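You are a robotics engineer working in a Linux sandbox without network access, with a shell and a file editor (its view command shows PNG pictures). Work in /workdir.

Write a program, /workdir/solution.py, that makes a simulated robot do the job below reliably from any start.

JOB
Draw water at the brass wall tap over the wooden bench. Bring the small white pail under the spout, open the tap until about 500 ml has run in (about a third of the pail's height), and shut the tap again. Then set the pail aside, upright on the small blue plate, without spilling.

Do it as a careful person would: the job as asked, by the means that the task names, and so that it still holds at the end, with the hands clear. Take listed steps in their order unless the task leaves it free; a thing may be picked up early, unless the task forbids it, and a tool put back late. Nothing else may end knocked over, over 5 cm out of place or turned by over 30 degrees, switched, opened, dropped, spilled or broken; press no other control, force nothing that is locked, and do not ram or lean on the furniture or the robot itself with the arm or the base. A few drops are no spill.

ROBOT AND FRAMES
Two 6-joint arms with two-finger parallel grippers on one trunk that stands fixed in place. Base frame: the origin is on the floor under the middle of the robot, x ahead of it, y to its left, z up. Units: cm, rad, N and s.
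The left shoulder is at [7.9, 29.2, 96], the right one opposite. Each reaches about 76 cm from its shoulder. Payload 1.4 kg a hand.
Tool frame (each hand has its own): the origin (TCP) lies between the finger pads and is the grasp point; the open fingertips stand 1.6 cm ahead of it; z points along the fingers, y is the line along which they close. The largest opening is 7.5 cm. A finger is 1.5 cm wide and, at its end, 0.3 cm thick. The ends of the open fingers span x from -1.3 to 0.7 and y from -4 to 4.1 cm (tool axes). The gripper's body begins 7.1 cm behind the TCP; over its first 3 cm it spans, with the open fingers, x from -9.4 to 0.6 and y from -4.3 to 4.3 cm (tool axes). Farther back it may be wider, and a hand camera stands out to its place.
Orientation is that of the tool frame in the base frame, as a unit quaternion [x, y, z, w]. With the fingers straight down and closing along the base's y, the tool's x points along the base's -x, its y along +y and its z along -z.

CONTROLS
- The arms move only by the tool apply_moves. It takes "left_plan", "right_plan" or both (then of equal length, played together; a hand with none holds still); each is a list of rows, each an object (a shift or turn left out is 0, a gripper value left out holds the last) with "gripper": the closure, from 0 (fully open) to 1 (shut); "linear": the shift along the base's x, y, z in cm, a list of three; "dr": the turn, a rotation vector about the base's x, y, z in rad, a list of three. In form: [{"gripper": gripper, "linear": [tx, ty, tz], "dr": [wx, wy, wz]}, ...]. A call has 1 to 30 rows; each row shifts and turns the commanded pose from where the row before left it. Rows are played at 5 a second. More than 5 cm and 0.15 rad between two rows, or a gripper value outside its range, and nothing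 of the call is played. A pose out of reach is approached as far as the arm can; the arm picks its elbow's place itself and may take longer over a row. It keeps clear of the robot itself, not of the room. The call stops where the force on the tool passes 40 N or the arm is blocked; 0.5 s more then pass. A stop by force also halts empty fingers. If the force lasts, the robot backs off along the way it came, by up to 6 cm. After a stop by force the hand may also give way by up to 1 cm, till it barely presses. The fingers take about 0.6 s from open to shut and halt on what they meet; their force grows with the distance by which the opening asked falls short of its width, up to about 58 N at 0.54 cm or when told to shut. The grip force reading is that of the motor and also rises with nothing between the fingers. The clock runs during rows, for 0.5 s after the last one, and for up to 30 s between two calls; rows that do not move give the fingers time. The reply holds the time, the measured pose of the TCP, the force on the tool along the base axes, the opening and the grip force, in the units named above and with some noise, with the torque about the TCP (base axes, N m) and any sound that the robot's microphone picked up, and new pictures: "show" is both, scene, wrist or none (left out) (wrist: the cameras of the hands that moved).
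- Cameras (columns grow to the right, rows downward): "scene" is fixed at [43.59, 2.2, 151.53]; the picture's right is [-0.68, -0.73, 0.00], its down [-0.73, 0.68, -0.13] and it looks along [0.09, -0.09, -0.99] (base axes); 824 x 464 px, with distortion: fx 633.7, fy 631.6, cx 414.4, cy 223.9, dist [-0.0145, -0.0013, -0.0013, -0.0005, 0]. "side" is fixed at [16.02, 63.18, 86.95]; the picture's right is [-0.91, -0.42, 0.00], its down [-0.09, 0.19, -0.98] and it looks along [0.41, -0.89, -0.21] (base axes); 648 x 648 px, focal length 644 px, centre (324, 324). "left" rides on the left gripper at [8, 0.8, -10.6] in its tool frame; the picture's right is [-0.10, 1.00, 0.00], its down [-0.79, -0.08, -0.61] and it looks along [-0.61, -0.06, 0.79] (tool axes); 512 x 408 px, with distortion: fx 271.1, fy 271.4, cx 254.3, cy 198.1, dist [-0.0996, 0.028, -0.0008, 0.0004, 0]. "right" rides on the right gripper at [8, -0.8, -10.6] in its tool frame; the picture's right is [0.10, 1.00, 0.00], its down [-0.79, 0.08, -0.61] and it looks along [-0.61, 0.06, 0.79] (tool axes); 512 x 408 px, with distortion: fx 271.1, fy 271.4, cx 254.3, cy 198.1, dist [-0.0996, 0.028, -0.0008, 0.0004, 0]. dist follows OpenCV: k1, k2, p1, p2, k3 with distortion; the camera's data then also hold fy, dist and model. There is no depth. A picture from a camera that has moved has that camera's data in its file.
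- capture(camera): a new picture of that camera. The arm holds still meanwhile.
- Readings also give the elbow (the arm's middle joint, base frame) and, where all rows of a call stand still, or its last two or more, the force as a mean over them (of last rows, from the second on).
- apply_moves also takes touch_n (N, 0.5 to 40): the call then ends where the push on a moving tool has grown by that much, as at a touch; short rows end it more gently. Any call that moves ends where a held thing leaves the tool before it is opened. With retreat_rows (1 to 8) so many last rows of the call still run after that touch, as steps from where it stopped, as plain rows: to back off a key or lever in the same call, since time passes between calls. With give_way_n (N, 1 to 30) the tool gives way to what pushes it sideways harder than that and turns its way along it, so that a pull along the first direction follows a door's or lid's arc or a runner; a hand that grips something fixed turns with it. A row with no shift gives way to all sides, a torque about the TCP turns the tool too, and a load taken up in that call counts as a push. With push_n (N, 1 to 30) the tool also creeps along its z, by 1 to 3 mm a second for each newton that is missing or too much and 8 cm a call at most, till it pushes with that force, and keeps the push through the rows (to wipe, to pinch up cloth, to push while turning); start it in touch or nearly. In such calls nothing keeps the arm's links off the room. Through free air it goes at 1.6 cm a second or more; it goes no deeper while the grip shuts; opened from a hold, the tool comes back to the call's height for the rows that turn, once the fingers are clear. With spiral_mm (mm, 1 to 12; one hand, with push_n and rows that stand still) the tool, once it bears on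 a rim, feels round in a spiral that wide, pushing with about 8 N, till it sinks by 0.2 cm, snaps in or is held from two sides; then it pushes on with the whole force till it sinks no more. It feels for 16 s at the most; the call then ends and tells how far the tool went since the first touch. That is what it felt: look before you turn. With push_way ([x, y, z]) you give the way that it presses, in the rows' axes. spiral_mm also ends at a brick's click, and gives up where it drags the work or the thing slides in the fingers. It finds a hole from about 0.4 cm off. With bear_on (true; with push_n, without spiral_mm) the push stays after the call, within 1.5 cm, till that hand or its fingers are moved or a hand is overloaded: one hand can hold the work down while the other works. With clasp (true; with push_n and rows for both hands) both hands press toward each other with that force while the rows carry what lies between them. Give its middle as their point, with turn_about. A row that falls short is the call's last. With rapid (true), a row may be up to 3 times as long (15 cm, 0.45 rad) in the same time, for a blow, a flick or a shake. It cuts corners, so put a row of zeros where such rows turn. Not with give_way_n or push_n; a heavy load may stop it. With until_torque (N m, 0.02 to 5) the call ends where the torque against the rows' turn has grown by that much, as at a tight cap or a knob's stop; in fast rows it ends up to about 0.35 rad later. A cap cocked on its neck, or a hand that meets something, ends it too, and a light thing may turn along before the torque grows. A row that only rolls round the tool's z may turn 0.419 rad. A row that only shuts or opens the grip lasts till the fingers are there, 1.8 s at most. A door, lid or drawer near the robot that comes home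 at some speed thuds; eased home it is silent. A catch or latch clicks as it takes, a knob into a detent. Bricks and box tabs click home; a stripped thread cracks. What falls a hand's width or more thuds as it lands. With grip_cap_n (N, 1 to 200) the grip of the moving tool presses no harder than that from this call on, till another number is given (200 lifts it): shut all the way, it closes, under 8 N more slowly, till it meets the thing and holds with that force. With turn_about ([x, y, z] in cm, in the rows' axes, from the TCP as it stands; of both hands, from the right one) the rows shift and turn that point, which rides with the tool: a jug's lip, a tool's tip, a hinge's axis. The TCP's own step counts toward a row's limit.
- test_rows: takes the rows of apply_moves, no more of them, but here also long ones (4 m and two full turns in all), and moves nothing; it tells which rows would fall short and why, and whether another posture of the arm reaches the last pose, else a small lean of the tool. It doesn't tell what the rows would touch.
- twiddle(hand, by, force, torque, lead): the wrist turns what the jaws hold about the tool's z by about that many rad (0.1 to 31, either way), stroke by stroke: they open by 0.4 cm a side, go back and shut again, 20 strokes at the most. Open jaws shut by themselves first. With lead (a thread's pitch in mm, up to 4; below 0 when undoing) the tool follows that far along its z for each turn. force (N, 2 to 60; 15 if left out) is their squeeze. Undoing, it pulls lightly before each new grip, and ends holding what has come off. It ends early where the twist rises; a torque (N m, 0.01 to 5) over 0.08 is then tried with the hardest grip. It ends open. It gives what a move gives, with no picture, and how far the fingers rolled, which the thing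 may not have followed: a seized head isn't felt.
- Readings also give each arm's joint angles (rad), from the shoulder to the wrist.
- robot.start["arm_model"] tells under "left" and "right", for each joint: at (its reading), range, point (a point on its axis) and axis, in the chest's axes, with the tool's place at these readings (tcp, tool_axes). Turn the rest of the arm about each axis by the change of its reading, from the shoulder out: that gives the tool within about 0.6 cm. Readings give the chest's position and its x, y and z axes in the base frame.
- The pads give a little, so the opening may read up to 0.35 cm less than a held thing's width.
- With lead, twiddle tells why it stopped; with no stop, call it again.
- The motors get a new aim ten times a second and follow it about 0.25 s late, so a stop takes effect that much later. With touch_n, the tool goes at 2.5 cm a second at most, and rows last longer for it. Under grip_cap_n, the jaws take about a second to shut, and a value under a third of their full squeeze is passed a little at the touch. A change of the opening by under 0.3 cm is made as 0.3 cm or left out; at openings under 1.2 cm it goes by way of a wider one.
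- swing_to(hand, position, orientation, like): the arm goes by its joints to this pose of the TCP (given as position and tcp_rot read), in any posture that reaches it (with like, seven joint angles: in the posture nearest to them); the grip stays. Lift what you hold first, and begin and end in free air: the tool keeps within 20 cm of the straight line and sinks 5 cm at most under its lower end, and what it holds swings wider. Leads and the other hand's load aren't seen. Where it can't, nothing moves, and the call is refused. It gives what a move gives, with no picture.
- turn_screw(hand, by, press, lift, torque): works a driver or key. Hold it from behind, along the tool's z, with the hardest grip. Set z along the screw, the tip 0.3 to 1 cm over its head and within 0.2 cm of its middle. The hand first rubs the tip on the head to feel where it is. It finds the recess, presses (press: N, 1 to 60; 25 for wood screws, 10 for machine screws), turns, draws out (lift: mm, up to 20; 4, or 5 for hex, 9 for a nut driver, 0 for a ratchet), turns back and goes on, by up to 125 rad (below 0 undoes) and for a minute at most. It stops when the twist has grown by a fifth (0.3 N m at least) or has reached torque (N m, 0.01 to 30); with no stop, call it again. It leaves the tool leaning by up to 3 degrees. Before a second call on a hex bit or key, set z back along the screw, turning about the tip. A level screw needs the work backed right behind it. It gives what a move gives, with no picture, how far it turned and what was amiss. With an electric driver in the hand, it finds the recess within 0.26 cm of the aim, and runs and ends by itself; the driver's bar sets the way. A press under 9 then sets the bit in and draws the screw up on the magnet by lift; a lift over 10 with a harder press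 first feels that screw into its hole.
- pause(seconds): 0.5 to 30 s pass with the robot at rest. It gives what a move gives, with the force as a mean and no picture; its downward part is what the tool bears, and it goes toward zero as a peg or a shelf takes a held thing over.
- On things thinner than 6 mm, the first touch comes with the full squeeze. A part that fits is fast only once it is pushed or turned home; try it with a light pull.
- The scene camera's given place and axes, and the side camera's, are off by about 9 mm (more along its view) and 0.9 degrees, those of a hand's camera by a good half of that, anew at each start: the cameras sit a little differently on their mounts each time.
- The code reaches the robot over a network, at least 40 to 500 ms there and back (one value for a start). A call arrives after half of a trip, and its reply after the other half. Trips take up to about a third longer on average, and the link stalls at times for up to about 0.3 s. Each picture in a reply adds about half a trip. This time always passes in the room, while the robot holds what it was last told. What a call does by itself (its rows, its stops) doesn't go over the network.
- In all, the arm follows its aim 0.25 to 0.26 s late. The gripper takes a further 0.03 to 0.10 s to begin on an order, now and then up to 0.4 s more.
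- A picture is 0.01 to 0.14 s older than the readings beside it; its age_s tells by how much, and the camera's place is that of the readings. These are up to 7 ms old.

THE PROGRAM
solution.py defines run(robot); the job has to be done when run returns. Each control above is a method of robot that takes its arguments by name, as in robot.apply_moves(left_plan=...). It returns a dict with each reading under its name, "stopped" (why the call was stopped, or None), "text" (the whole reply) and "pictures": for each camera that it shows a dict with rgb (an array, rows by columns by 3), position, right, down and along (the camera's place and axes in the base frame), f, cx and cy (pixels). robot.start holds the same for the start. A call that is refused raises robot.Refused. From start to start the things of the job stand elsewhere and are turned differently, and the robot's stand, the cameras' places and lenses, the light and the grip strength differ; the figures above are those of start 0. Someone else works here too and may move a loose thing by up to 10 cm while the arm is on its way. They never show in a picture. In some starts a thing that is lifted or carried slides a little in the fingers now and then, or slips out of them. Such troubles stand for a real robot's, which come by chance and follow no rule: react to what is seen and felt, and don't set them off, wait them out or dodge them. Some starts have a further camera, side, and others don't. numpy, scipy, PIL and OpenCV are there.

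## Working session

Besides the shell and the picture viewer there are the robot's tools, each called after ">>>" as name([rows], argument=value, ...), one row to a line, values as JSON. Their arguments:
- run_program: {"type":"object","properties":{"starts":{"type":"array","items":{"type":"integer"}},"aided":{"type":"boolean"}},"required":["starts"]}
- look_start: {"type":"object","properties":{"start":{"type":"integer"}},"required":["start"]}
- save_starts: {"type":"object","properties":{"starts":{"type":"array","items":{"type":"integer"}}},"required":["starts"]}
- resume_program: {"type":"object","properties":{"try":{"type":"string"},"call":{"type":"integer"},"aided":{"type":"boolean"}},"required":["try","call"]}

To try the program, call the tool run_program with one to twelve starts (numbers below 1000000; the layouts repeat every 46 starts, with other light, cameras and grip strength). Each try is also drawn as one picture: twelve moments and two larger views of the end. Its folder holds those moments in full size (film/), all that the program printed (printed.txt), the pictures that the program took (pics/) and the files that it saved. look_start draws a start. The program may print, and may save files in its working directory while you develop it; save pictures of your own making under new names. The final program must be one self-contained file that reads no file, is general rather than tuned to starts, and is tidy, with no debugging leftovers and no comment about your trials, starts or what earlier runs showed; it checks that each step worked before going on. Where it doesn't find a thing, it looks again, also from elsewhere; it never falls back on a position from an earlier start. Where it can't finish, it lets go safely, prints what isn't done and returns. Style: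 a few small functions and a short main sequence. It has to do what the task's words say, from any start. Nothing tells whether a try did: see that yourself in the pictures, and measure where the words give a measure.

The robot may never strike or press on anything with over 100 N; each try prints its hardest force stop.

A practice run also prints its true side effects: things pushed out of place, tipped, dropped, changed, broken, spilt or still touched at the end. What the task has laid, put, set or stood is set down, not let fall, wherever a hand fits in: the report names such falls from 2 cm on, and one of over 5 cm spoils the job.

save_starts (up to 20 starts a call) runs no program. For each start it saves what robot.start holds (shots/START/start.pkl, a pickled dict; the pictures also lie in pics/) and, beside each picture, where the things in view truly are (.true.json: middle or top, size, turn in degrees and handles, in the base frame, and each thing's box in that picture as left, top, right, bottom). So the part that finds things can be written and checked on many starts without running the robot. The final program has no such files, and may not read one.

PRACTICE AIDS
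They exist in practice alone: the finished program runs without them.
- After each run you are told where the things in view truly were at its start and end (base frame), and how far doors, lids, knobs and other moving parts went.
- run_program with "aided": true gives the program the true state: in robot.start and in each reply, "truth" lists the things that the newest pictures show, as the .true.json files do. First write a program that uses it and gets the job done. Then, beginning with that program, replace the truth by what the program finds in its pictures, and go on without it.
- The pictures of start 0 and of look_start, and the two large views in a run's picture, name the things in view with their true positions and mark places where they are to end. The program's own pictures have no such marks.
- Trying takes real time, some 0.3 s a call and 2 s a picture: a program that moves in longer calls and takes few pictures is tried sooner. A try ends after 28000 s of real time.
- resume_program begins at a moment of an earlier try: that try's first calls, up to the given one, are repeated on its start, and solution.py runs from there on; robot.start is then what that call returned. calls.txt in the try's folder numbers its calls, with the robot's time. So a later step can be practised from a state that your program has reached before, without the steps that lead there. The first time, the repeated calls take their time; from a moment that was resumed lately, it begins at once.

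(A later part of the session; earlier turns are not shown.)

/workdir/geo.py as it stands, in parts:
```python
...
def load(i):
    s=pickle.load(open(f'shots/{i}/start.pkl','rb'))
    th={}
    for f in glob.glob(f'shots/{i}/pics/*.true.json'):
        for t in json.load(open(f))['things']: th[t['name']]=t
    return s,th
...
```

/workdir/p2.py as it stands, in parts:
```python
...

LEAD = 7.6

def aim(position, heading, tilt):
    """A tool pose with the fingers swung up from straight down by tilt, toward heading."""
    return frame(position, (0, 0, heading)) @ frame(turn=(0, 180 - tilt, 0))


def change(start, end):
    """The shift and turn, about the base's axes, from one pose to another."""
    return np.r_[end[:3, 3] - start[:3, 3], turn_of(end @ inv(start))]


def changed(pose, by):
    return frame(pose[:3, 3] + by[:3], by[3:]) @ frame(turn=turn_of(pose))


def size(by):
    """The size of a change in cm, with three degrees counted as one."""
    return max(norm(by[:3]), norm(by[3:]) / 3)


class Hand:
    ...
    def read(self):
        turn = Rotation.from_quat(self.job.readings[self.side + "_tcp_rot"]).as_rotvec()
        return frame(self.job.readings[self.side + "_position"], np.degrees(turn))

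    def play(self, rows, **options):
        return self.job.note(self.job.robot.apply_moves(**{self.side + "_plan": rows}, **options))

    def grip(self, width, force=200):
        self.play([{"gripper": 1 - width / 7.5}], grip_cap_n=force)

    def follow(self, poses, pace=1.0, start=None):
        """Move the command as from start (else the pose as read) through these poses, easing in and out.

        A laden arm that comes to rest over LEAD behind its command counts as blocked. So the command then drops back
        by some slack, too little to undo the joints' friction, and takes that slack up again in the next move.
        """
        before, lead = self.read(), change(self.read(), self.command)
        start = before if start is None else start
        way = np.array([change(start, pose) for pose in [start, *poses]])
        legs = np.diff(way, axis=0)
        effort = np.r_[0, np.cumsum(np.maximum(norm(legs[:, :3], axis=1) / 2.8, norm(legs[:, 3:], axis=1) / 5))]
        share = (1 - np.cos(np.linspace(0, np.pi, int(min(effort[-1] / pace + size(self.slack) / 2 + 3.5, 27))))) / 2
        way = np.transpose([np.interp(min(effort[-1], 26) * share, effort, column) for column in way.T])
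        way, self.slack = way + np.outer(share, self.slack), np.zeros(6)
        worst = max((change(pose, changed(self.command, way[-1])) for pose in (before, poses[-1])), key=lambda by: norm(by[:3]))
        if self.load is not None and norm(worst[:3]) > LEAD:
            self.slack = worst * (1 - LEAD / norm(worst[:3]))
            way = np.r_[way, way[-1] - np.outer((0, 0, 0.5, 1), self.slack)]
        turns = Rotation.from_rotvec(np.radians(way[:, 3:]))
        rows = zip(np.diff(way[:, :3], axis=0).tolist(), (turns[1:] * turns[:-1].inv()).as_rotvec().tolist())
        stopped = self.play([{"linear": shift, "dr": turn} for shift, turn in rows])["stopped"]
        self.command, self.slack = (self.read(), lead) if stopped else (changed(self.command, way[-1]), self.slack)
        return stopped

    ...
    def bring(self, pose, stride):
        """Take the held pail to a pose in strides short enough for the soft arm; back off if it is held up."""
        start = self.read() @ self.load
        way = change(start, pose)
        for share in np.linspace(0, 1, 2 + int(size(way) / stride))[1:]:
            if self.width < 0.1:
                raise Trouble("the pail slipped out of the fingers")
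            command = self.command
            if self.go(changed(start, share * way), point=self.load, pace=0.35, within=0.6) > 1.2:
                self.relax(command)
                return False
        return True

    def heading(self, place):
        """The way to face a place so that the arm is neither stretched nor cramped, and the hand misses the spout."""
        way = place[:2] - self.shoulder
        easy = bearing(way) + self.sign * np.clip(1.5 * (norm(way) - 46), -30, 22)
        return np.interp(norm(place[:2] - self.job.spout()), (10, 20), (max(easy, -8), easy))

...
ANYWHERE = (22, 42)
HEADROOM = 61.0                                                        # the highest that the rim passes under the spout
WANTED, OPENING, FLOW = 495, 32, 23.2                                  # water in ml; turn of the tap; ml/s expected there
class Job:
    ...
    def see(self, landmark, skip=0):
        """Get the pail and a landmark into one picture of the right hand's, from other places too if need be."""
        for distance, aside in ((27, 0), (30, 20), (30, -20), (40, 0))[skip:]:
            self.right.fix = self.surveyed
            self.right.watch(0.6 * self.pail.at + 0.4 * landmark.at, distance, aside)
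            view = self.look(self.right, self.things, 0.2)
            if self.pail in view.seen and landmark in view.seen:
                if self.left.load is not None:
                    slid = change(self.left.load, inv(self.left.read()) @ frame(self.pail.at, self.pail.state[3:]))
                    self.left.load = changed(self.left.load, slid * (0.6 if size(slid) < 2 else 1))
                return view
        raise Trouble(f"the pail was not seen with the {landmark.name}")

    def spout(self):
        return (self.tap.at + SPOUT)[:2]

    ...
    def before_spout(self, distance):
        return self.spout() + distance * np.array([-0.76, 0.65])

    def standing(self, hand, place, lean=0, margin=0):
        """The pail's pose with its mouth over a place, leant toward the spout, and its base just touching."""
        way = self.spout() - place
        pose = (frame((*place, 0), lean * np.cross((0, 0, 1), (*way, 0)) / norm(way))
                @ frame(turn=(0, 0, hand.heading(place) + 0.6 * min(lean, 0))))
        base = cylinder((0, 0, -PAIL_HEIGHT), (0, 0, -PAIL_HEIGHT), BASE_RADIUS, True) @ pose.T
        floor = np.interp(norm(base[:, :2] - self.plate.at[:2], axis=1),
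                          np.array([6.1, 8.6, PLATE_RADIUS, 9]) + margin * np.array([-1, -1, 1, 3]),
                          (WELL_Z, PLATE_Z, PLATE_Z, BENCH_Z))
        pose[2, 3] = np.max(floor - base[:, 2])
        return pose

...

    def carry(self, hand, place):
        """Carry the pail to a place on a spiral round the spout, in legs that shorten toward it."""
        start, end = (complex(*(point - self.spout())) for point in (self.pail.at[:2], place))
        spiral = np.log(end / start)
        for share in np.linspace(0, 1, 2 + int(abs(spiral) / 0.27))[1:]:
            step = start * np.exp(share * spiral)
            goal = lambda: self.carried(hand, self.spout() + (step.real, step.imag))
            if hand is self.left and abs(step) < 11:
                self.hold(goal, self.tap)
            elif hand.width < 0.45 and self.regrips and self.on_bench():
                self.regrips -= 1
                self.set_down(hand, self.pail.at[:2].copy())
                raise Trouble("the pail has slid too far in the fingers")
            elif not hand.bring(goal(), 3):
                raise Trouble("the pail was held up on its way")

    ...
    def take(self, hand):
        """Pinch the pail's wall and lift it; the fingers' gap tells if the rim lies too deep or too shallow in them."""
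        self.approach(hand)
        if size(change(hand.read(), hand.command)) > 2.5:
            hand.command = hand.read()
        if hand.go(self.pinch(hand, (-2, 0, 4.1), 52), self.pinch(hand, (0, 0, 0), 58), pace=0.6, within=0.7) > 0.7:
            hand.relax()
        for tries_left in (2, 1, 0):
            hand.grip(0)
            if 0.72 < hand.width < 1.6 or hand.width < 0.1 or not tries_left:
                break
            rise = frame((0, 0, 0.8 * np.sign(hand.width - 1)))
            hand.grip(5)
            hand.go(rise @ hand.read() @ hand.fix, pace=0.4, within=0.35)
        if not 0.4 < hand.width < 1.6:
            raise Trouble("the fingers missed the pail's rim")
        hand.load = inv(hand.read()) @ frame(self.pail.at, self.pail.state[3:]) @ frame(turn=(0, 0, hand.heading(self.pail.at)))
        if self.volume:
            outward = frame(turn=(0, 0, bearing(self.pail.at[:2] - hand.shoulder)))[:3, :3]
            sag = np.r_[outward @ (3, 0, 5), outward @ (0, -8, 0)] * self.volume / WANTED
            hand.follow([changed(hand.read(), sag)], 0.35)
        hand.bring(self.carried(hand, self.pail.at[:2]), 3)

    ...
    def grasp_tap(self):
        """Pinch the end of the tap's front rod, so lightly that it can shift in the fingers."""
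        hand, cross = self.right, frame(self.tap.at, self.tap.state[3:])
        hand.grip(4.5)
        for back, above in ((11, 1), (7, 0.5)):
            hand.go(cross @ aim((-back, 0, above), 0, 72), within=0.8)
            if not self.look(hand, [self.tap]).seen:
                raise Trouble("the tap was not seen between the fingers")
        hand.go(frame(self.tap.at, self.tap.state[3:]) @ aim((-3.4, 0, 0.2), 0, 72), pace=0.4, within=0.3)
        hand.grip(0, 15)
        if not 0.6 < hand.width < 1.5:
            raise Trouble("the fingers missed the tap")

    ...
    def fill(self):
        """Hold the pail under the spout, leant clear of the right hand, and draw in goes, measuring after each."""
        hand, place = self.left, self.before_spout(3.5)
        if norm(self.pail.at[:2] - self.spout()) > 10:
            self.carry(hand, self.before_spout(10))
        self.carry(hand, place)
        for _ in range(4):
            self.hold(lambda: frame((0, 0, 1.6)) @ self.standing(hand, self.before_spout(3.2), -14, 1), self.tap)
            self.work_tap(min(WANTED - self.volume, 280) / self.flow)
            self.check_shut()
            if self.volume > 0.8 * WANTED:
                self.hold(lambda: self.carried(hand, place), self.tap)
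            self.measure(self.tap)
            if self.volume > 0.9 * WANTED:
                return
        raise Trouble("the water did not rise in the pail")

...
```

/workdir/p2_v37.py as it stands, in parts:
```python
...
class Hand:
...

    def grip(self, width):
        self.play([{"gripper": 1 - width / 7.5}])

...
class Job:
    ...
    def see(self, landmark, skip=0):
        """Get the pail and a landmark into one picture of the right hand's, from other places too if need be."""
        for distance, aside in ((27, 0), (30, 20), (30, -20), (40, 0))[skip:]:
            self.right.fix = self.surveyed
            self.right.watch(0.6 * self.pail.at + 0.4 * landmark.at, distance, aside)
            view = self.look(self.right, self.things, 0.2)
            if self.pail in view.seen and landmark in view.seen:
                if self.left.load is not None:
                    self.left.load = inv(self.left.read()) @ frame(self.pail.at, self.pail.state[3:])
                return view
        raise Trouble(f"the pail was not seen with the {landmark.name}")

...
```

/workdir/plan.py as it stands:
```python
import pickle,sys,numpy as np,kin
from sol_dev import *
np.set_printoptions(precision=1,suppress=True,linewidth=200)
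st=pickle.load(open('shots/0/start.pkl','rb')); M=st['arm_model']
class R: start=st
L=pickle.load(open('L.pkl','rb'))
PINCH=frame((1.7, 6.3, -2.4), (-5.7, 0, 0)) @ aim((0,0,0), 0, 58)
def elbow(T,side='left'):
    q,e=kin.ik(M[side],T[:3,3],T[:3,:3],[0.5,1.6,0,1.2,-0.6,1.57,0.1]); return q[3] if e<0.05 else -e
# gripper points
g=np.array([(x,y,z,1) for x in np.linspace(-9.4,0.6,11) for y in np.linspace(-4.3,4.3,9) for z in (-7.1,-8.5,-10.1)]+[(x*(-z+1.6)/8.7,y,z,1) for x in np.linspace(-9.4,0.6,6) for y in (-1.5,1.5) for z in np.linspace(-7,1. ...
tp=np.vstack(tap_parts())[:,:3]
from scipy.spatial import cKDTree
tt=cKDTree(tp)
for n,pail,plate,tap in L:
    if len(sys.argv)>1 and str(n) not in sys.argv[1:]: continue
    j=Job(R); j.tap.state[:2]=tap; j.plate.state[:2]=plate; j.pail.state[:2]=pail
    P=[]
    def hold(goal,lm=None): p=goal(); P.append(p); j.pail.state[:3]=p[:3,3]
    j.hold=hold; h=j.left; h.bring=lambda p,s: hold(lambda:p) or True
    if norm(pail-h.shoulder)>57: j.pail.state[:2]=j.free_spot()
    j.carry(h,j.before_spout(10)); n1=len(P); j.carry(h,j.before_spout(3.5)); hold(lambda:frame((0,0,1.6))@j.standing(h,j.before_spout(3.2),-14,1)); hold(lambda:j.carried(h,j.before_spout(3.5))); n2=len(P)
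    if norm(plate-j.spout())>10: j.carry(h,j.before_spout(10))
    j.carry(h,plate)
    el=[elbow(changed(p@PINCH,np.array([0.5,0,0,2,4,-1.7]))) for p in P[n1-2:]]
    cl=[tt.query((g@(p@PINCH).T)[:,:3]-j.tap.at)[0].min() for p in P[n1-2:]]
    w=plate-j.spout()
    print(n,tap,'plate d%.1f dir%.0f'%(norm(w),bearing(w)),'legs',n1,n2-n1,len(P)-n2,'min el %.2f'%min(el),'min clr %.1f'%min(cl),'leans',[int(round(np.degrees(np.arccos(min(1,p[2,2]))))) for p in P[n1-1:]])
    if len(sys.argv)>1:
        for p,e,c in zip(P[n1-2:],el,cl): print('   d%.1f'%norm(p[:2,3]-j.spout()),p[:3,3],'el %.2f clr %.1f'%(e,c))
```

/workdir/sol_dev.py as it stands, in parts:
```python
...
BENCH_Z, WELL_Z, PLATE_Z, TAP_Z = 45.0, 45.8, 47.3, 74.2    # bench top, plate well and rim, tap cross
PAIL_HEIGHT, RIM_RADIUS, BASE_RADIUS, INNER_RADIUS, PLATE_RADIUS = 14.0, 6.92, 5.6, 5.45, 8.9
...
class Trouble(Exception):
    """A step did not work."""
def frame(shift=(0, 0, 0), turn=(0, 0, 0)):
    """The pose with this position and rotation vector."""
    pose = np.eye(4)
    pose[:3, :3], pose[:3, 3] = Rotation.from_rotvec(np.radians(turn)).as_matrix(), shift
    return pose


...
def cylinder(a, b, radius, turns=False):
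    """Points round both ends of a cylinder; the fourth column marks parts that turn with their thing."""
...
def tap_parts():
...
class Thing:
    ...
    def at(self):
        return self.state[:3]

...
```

```bash
cd /workdir && python - <<'E'
s=open('p2.py').read()
def rep(a,b,n=1):
    global s
    assert s.count(a)==n,(a,s.count(a))
    s=s.replace(a,b)
def between(a,b,new):
    global s
    i=s.index(a); j=s.index(b,i)
    s=s[:i]+new+s[j:]
rep('LEAD = 7.6','LEAD, SLACK = 6.5, 2.7')
rep('''    def grip(self, width, force=200):
        self.play([{"gripper": 1 - width / 7.5}], grip_cap_n=force)''','''    def grip(self, width):
        self.play([{"gripper": 1 - width / 7.5}])''')
rep('hand.grip(0, 15)','hand.grip(0)')
rep("Pinch the end of the tap's front rod, so lightly that it can shift in the fingers.","Pinch the end of the tap's front rod.")
rep('self.slack = worst * (1 - LEAD / norm(worst[:3]))','self.slack = worst * min(norm(worst[:3]) - LEAD, SLACK) / norm(worst[:3])')
rep('''        self.command, self.slack = (self.read(), lead) if stopped else (changed(self.command, way[-1]), self.slack)
''','''        self.command = changed(self.command, way[-1])
        if stopped:
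            self.command, self.slack = self.read() if self.load is None else before, 0.7 * lead
''')
rep('''                    slid = change(self.left.load, inv(self.left.read()) @ frame(self.pail.at, self.pail.state[3:]))
                    self.left.load = changed(self.left.load, slid * (0.6 if size(slid) < 2 else 1))
''','''                    self.left.load = inv(self.left.read()) @ frame(self.pail.at, self.pail.state[3:])
''')
rep('''            command = self.command
            if self.go(changed(start, share * way), point''','''            command, step = self.command, changed(start, share * way)
            step[2, 3] += max(0, min(self.job.height(pose), 1) - self.job.height(step))
            if self.go(step, point''')
between('    def standing(','    def carry(','''    def height(self, pose, margin=0.7):
        """How far the pail in this pose is above bench and plate, with the plate's rim taken wider by a margin."""
        base = cylinder((0, 0, -PAIL_HEIGHT), (0, 0, -PAIL_HEIGHT), BASE_RADIUS, True) @ pose.T
        radii = np.array([6.1, 8.6, PLATE_RADIUS, 9]) + margin * np.array([-1, -1, 1, 3])
        floor = np.interp(norm(base[:, :2] - self.plate.at[:2], axis=1), radii, (WELL_Z, PLATE_Z, PLATE_Z, BENCH_Z))
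        return np.min(base[:, 2] - floor)

    def standing(self, hand, place, lean=0, margin=0):
        """The pail's pose with its mouth over a place, leant toward the spout, and its base just touching."""
        way = self.spout() - place
        pose = (frame((*place, 0), lean * np.cross((0, 0, 1), (*way, 0)) / norm(way))
                @ frame(turn=(0, 0, hand.heading(place) + 0.6 * min(lean, 0))))
        return frame((0, 0, -self.height(pose, margin))) @ pose

    def carried(self, hand, place):
        """The pail's pose when carried at a place: low, and where room is short ducking under the spout."""
        gap = norm(place - self.spout())
        most = np.interp(norm(self.spout() - hand.shoulder), (59, 63), (LEAN0, LEAN1)) * np.interp(gap, (3.5, 4.5, 8, 13), (0, 1, 1, 0))
        for lean in np.linspace(0, most, 15):
            pose = self.standing(hand, place, lean, np.clip(gap / 7, 0.7, 2))
            room = HEADROOM + RIM_RADIUS * np.sin(np.radians(lean)) - pose[2, 3]
            if room > ROOM:
                break
        tight = min(room / 2 - 0.15, 1.2) - self.stoop
        return frame((0, 0, np.interp(gap, (3.5, 4.5, 8.4, 12), (1.2, tight, tight, 2.5)))) @ pose

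    def hold(self, goal, landmark, within=1):
        """Bring the pail to a pose, and correct it till the right hand's camera shows it there."""
        for _ in range(4):
            if not self.left.bring(goal(), 1.5 if self.volume else 3):
                self.stoop = min(self.stoop + 0.4, 0.8)
            self.see(landmark)
            if size(change(self.left.read() @ self.left.load, goal())) < within:
                return
        raise Trouble("the pail did not get to its place")

''')
rep('self.before_spout(3.2), -14, 1), self.tap)','self.before_spout(3.2), -14, 1), self.tap, 1.5)')
rep('HEADROOM = 61.0 ','LEAN0, LEAN1, ROOM = 28, 20, 1.95\nHEADROOM = 61.0 ')
open('p2.py','w').write(s)
open('plan2.py','w').write('''
import pickle,sys,numpy as np,kin
import sol_dev; from sol_dev import *
np.set_printoptions(precision=1,suppress=True,linewidth=200)
st=pickle.load(open('shots/0/start.pkl','rb')); M=st['arm_model']
class R: start=st
L=pickle.load(open('L.pkl','rb'))
PINCH=frame((1.7, 6.3, -2.4), (-5.7, 0, 0)) @ aim((0,0,0), 0, 58)
def elbow(T,side='left'):
    q,e=kin.ik(M[side],T[:3,3],T[:3,:3],[0.5,1.6,0,1.2,-0.6,1.57,0.1]); return q[3] if e<0.05 else -e
g=np.array([(x,y,z,1) for x in np.linspace(-9.4,0.6,11) for y in np.linspace(-4.3,4.3,9) for z in (-7.1,-8.5,-10.1)]+[(x*(-z+1.6)/8.7,y,z,1) for x in np.linspace(-9.4,0.6,6) for y in (-1.5,1.5) for z in np.linspace(-7,1.6,8)])
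from scipy.spatial import cKDTree
tt=cKDTree(np.vstack(tap_parts())[:,:3]); RIM=cylinder((0,0,0),(0,0,0),RIM_RADIUS,True)
if len(sys.argv)>3: sol_dev.LEAN0,sol_dev.LEAN1,sol_dev.ROOM=map(float,sys.argv[1:4])
only=sys.argv[4:]
for n,pail,plate,tap in L:
    if only and str(n) not in only: continue
    j=Job(R); j.tap.state[:2]=tap; j.plate.state[:2]=plate; h=j.left; P=[]; W=[]
    cur=[j.carried(h,j.before_spout(14))]; j.pail.state[:3]=cur[0][:3,3]; h.read=lambda:cur[0]; h.load=np.eye(4)
    def go(p,**k):
        w=change(cur[0],p); P.extend(changed(cur[0],w*a) for a in (0.33,0.67,1)); cur[0]=p; j.pail.state[:3]=p[:3,3]; return 0
    h.go=go; j.see=lambda *a:W.append(cur[0])
    j.carry(h,j.before_spout(10)); j.carry(h,j.before_spout(3.5)); j.hold(lambda:frame((0,0,1.6))@j.standing(h,j.before_spout(3.2),-14,1),0); n1=len(P); j.seconds=20; j.hold(lambda:j.carried(h,j.before_spout(3.5)),0)
    if norm(plate-j.spout())>10: j.carry(h,j.before_spout(10))
    j.carry(h,plate)
    def sp(p):
        r=(RIM@p.T)[:,:3]; return np.hypot(norm(r[:,:2]-j.spout(),axis=1),np.maximum(62.25-r[:,2],0)).min()-1.25
    S=[sp(p) for p in P]; H=[j.height(p,0.01)+0.15 for p in P]
    el=[elbow(changed(p@PINCH,np.array([0.5,0,0,2,4,-1.7]))) for p in W]
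    cl=[tt.query((g@(p@PINCH).T)[:,:3]-j.tap.at)[0].min() for p in P]
    w=plate-j.spout()
    print('%2d'%n,tap,'d%.1f'%norm(w),'spout %.1f %.1f base %.1f %.1f'%(min(S[:n1]),min(S[n1:]),min(H[:n1]),min(H[n1:])),'el %.2f'%min(el),'clr %.1f'%min(cl),'strides',(len(P)-n1)//3,[int(round(np.degrees(np.arccos(min(1,p[2,2]))))) for p in W])
    if len(only)==1:
        for p,a,b in zip(P,S,H): print('  gap %.1f lean %.0f z %.1f spout %.1f base %.1f'%(norm(p[:2,3]-j.spout()),np.degrees(np.arccos(min(1,p[2,2]))),p[2,3],a,b))
''')
E
cat p1.py p2.py > sol_dev.py; python plan2.py 28 20 1.95 0 4 41 44 3 16 19 5 24 18 10 14 31 33 34 26 37 36 29 32 28 45 30 2 11 42 7 35
```

```text
 0 [69.1  0. ] d4.7 spout 1.2 1.8 base 1.0 1.0 el 0.87 clr 4.5 strides 8 [12, 20, 16, 14, 0, 14, 0, 11, 14]
 2 [59.1 -5. ] d15.1 spout 1.2 0.8 base 0.6 1.1 el 1.25 clr 3.8 strides 20 [17, 26, 28, 20, 0, 14, 0, 20, 28, 26, 17]
 3 [69.1  0. ] d20.5 spout 1.0 0.9 base 1.0 1.0 el 0.97 clr 5.1 strides 19 [12, 20, 16, 0, 0, 14, 0, 0, 16, 20, 12]
 4 [69.1  0. ] d9.7 spout 1.2 1.2 base 1.1 1.0 el 0.69 clr 4.1 strides 14 [12, 20, 20, 20, 0, 14, 0, 20, 17, 14, 13]
 5 [64.1  0. ] d5.4 spout 1.2 1.5 base 1.1 1.1 el 1.25 clr 4.2 strides 9 [17, 18, 16, 16, 0, 14, 0, 15, 16]
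 7 [59.1  5. ] d17.4 spout 1.2 1.2 base 1.5 1.5 el 1.62 clr 3.9 strides 21 [17, 22, 22, 20, 0, 14, 0, 20, 22, 22, 17]
10 [64.1  0. ] d10.1 spout 1.2 1.2 base 1.1 1.1 el 1.13 clr 3.7 strides 16 [17, 18, 20, 22, 0, 14, 0, 22, 20, 18, 17, 15]
11 [64.1  0. ] d15.8 spout 1.2 1.2 base 1.2 1.1 el 1.09 clr 3.5 strides 23 [17, 26, 26, 24, 0, 14, 0, 24, 26, 26, 17]
14 [64.1  5. ] d9.8 spout 1.3 1.3 base 1.1 1.1 el 1.26 clr 3.5 strides 15 [17, 24, 24, 24, 0, 14, 0, 22, 20, 18, 16, 15]
16 [69.1  5. ] d18.3 spout 1.1 1.1 base 1.1 1.1 el 0.98 clr 4.2 strides 21 [14, 23, 22, 18, 0, 14, 0, 18, 22, 23, 14]
18 [64.1  5. ] d6.8 spout 1.2 1.2 base 1.2 1.1 el 1.33 clr 3.9 strides 11 [17, 24, 20, 20, 0, 14, 0, 16, 16, 16]
19 [69.1  0. ] d20.6 spout 1.2 1.2 base 1.2 1.2 el 0.92 clr 4.7 strides 18 [12, 16, 13, 11, 0, 14, 0, 11, 13, 16, 12]
24 [64.1  0. ] d6.5 spout 1.2 1.2 base 1.1 1.1 el 1.25 clr 4.2 strides 10 [17, 18, 16, 16, 0, 14, 0, 14, 16, 16]
26 [64.1 -5. ] d19.1 spout 1.1 1.1 base 1.1 1.1 el 1.11 clr 4.5 strides 20 [14, 23, 18, 13, 0, 14, 0, 13, 18, 23, 14]
28 [64.1  0. ] d13.0 spout 1.1 1.1 base 1.0 1.0 el 0.98 clr 2.8 strides 21 [17, 28, 28, 28, 0, 14, 0, 28, 28, 28, 17, 12]
29 [59.1  0. ] d7.9 spout 1.2 1.2 base 1.0 0.8 el 1.35 clr 2.8 strides 16 [17, 28, 28, 28, 0, 14, 0, 17, 24, 20, 16, 16]
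30 [59.1 -5. ] d14.9 spout 1.2 1.1 base 1.0 1.0 el 1.14 clr 2.8 strides 23 [17, 28, 28, 28, 0, 14, 0, 28, 28, 28, 17]
31 [64.1  5. ] d10.5 spout 1.2 1.2 base 1.1 1.1 el 1.29 clr 3.7 strides 15 [14, 16, 18, 22, 0, 14, 0, 22, 18, 16, 14, 14]
32 [59.1  0. ] d10.2 spout 1.2 1.2 base 1.1 1.0 el 1.49 clr 4.0 strides 15 [16, 16, 18, 20, 0, 14, 0, 20, 18, 16, 16, 15]
33 [64.1 -5. ] d10.6 spout 1.2 1.2 base 1.0 1.0 el 0.92 clr 3.8 strides 15 [14, 15, 18, 21, 0, 14, 0, 21, 18, 15, 14, 11]
34 [64.1 -5. ] d12.1 spout 0.9 0.8 base 0.8 0.6 el 0.89 clr 3.6 strides 18 [14, 23, 23, 23, 0, 14, 0, 23, 23, 23, 14]
35 [64.1  0. ] d27.8 spout 1.2 1.2 base 1.0 1.0 el 1.33 clr 5.0 strides 20 [11, 0, 0, 0, 0, 14, 0, 0, 0, 0, 11]
36 [59.1  0. ] d7.7 spout 1.1 1.2 base 1.0 0.8 el 1.35 clr 2.7 strides 19 [17, 28, 28, 28, 0, 14, 0, 14, 26, 24, 22, 16, 16]
37 [64.1 -5. ] d17.5 spout 1.0 1.0 base 1.1 1.1 el 1.07 clr 4.3 strides 19 [14, 23, 16, 15, 0, 14, 0, 15, 16, 23, 14]
41 [69.1  0. ] d14.4 spout 0.7 0.4 base 0.5 0.5 el 0.70 clr 4.1 strides 16 [12, 20, 20, 20, 0, 14, 0, 20, 20, 20, 12]
42 [64.1  5. ] d14.0 spout 1.1 1.1 base 1.0 1.0 el 1.17 clr 2.7 strides 20 [17, 28, 28, 28, 0, 14, 0, 28, 28, 28, 17]
44 [69.1  5. ] d14.4 spout 0.9 0.8 base 0.7 0.7 el 0.86 clr 3.6 strides 19 [14, 23, 23, 23, 0, 14, 0, 23, 23, 23, 14]
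45 [59.1  0. ] d13.6 spout 1.3 1.2 base 1.2 1.1 el 1.35 clr 2.8 strides 24 [17, 28, 28, 28, 0, 14, 0, 28, 28, 28, 17, 12]
```

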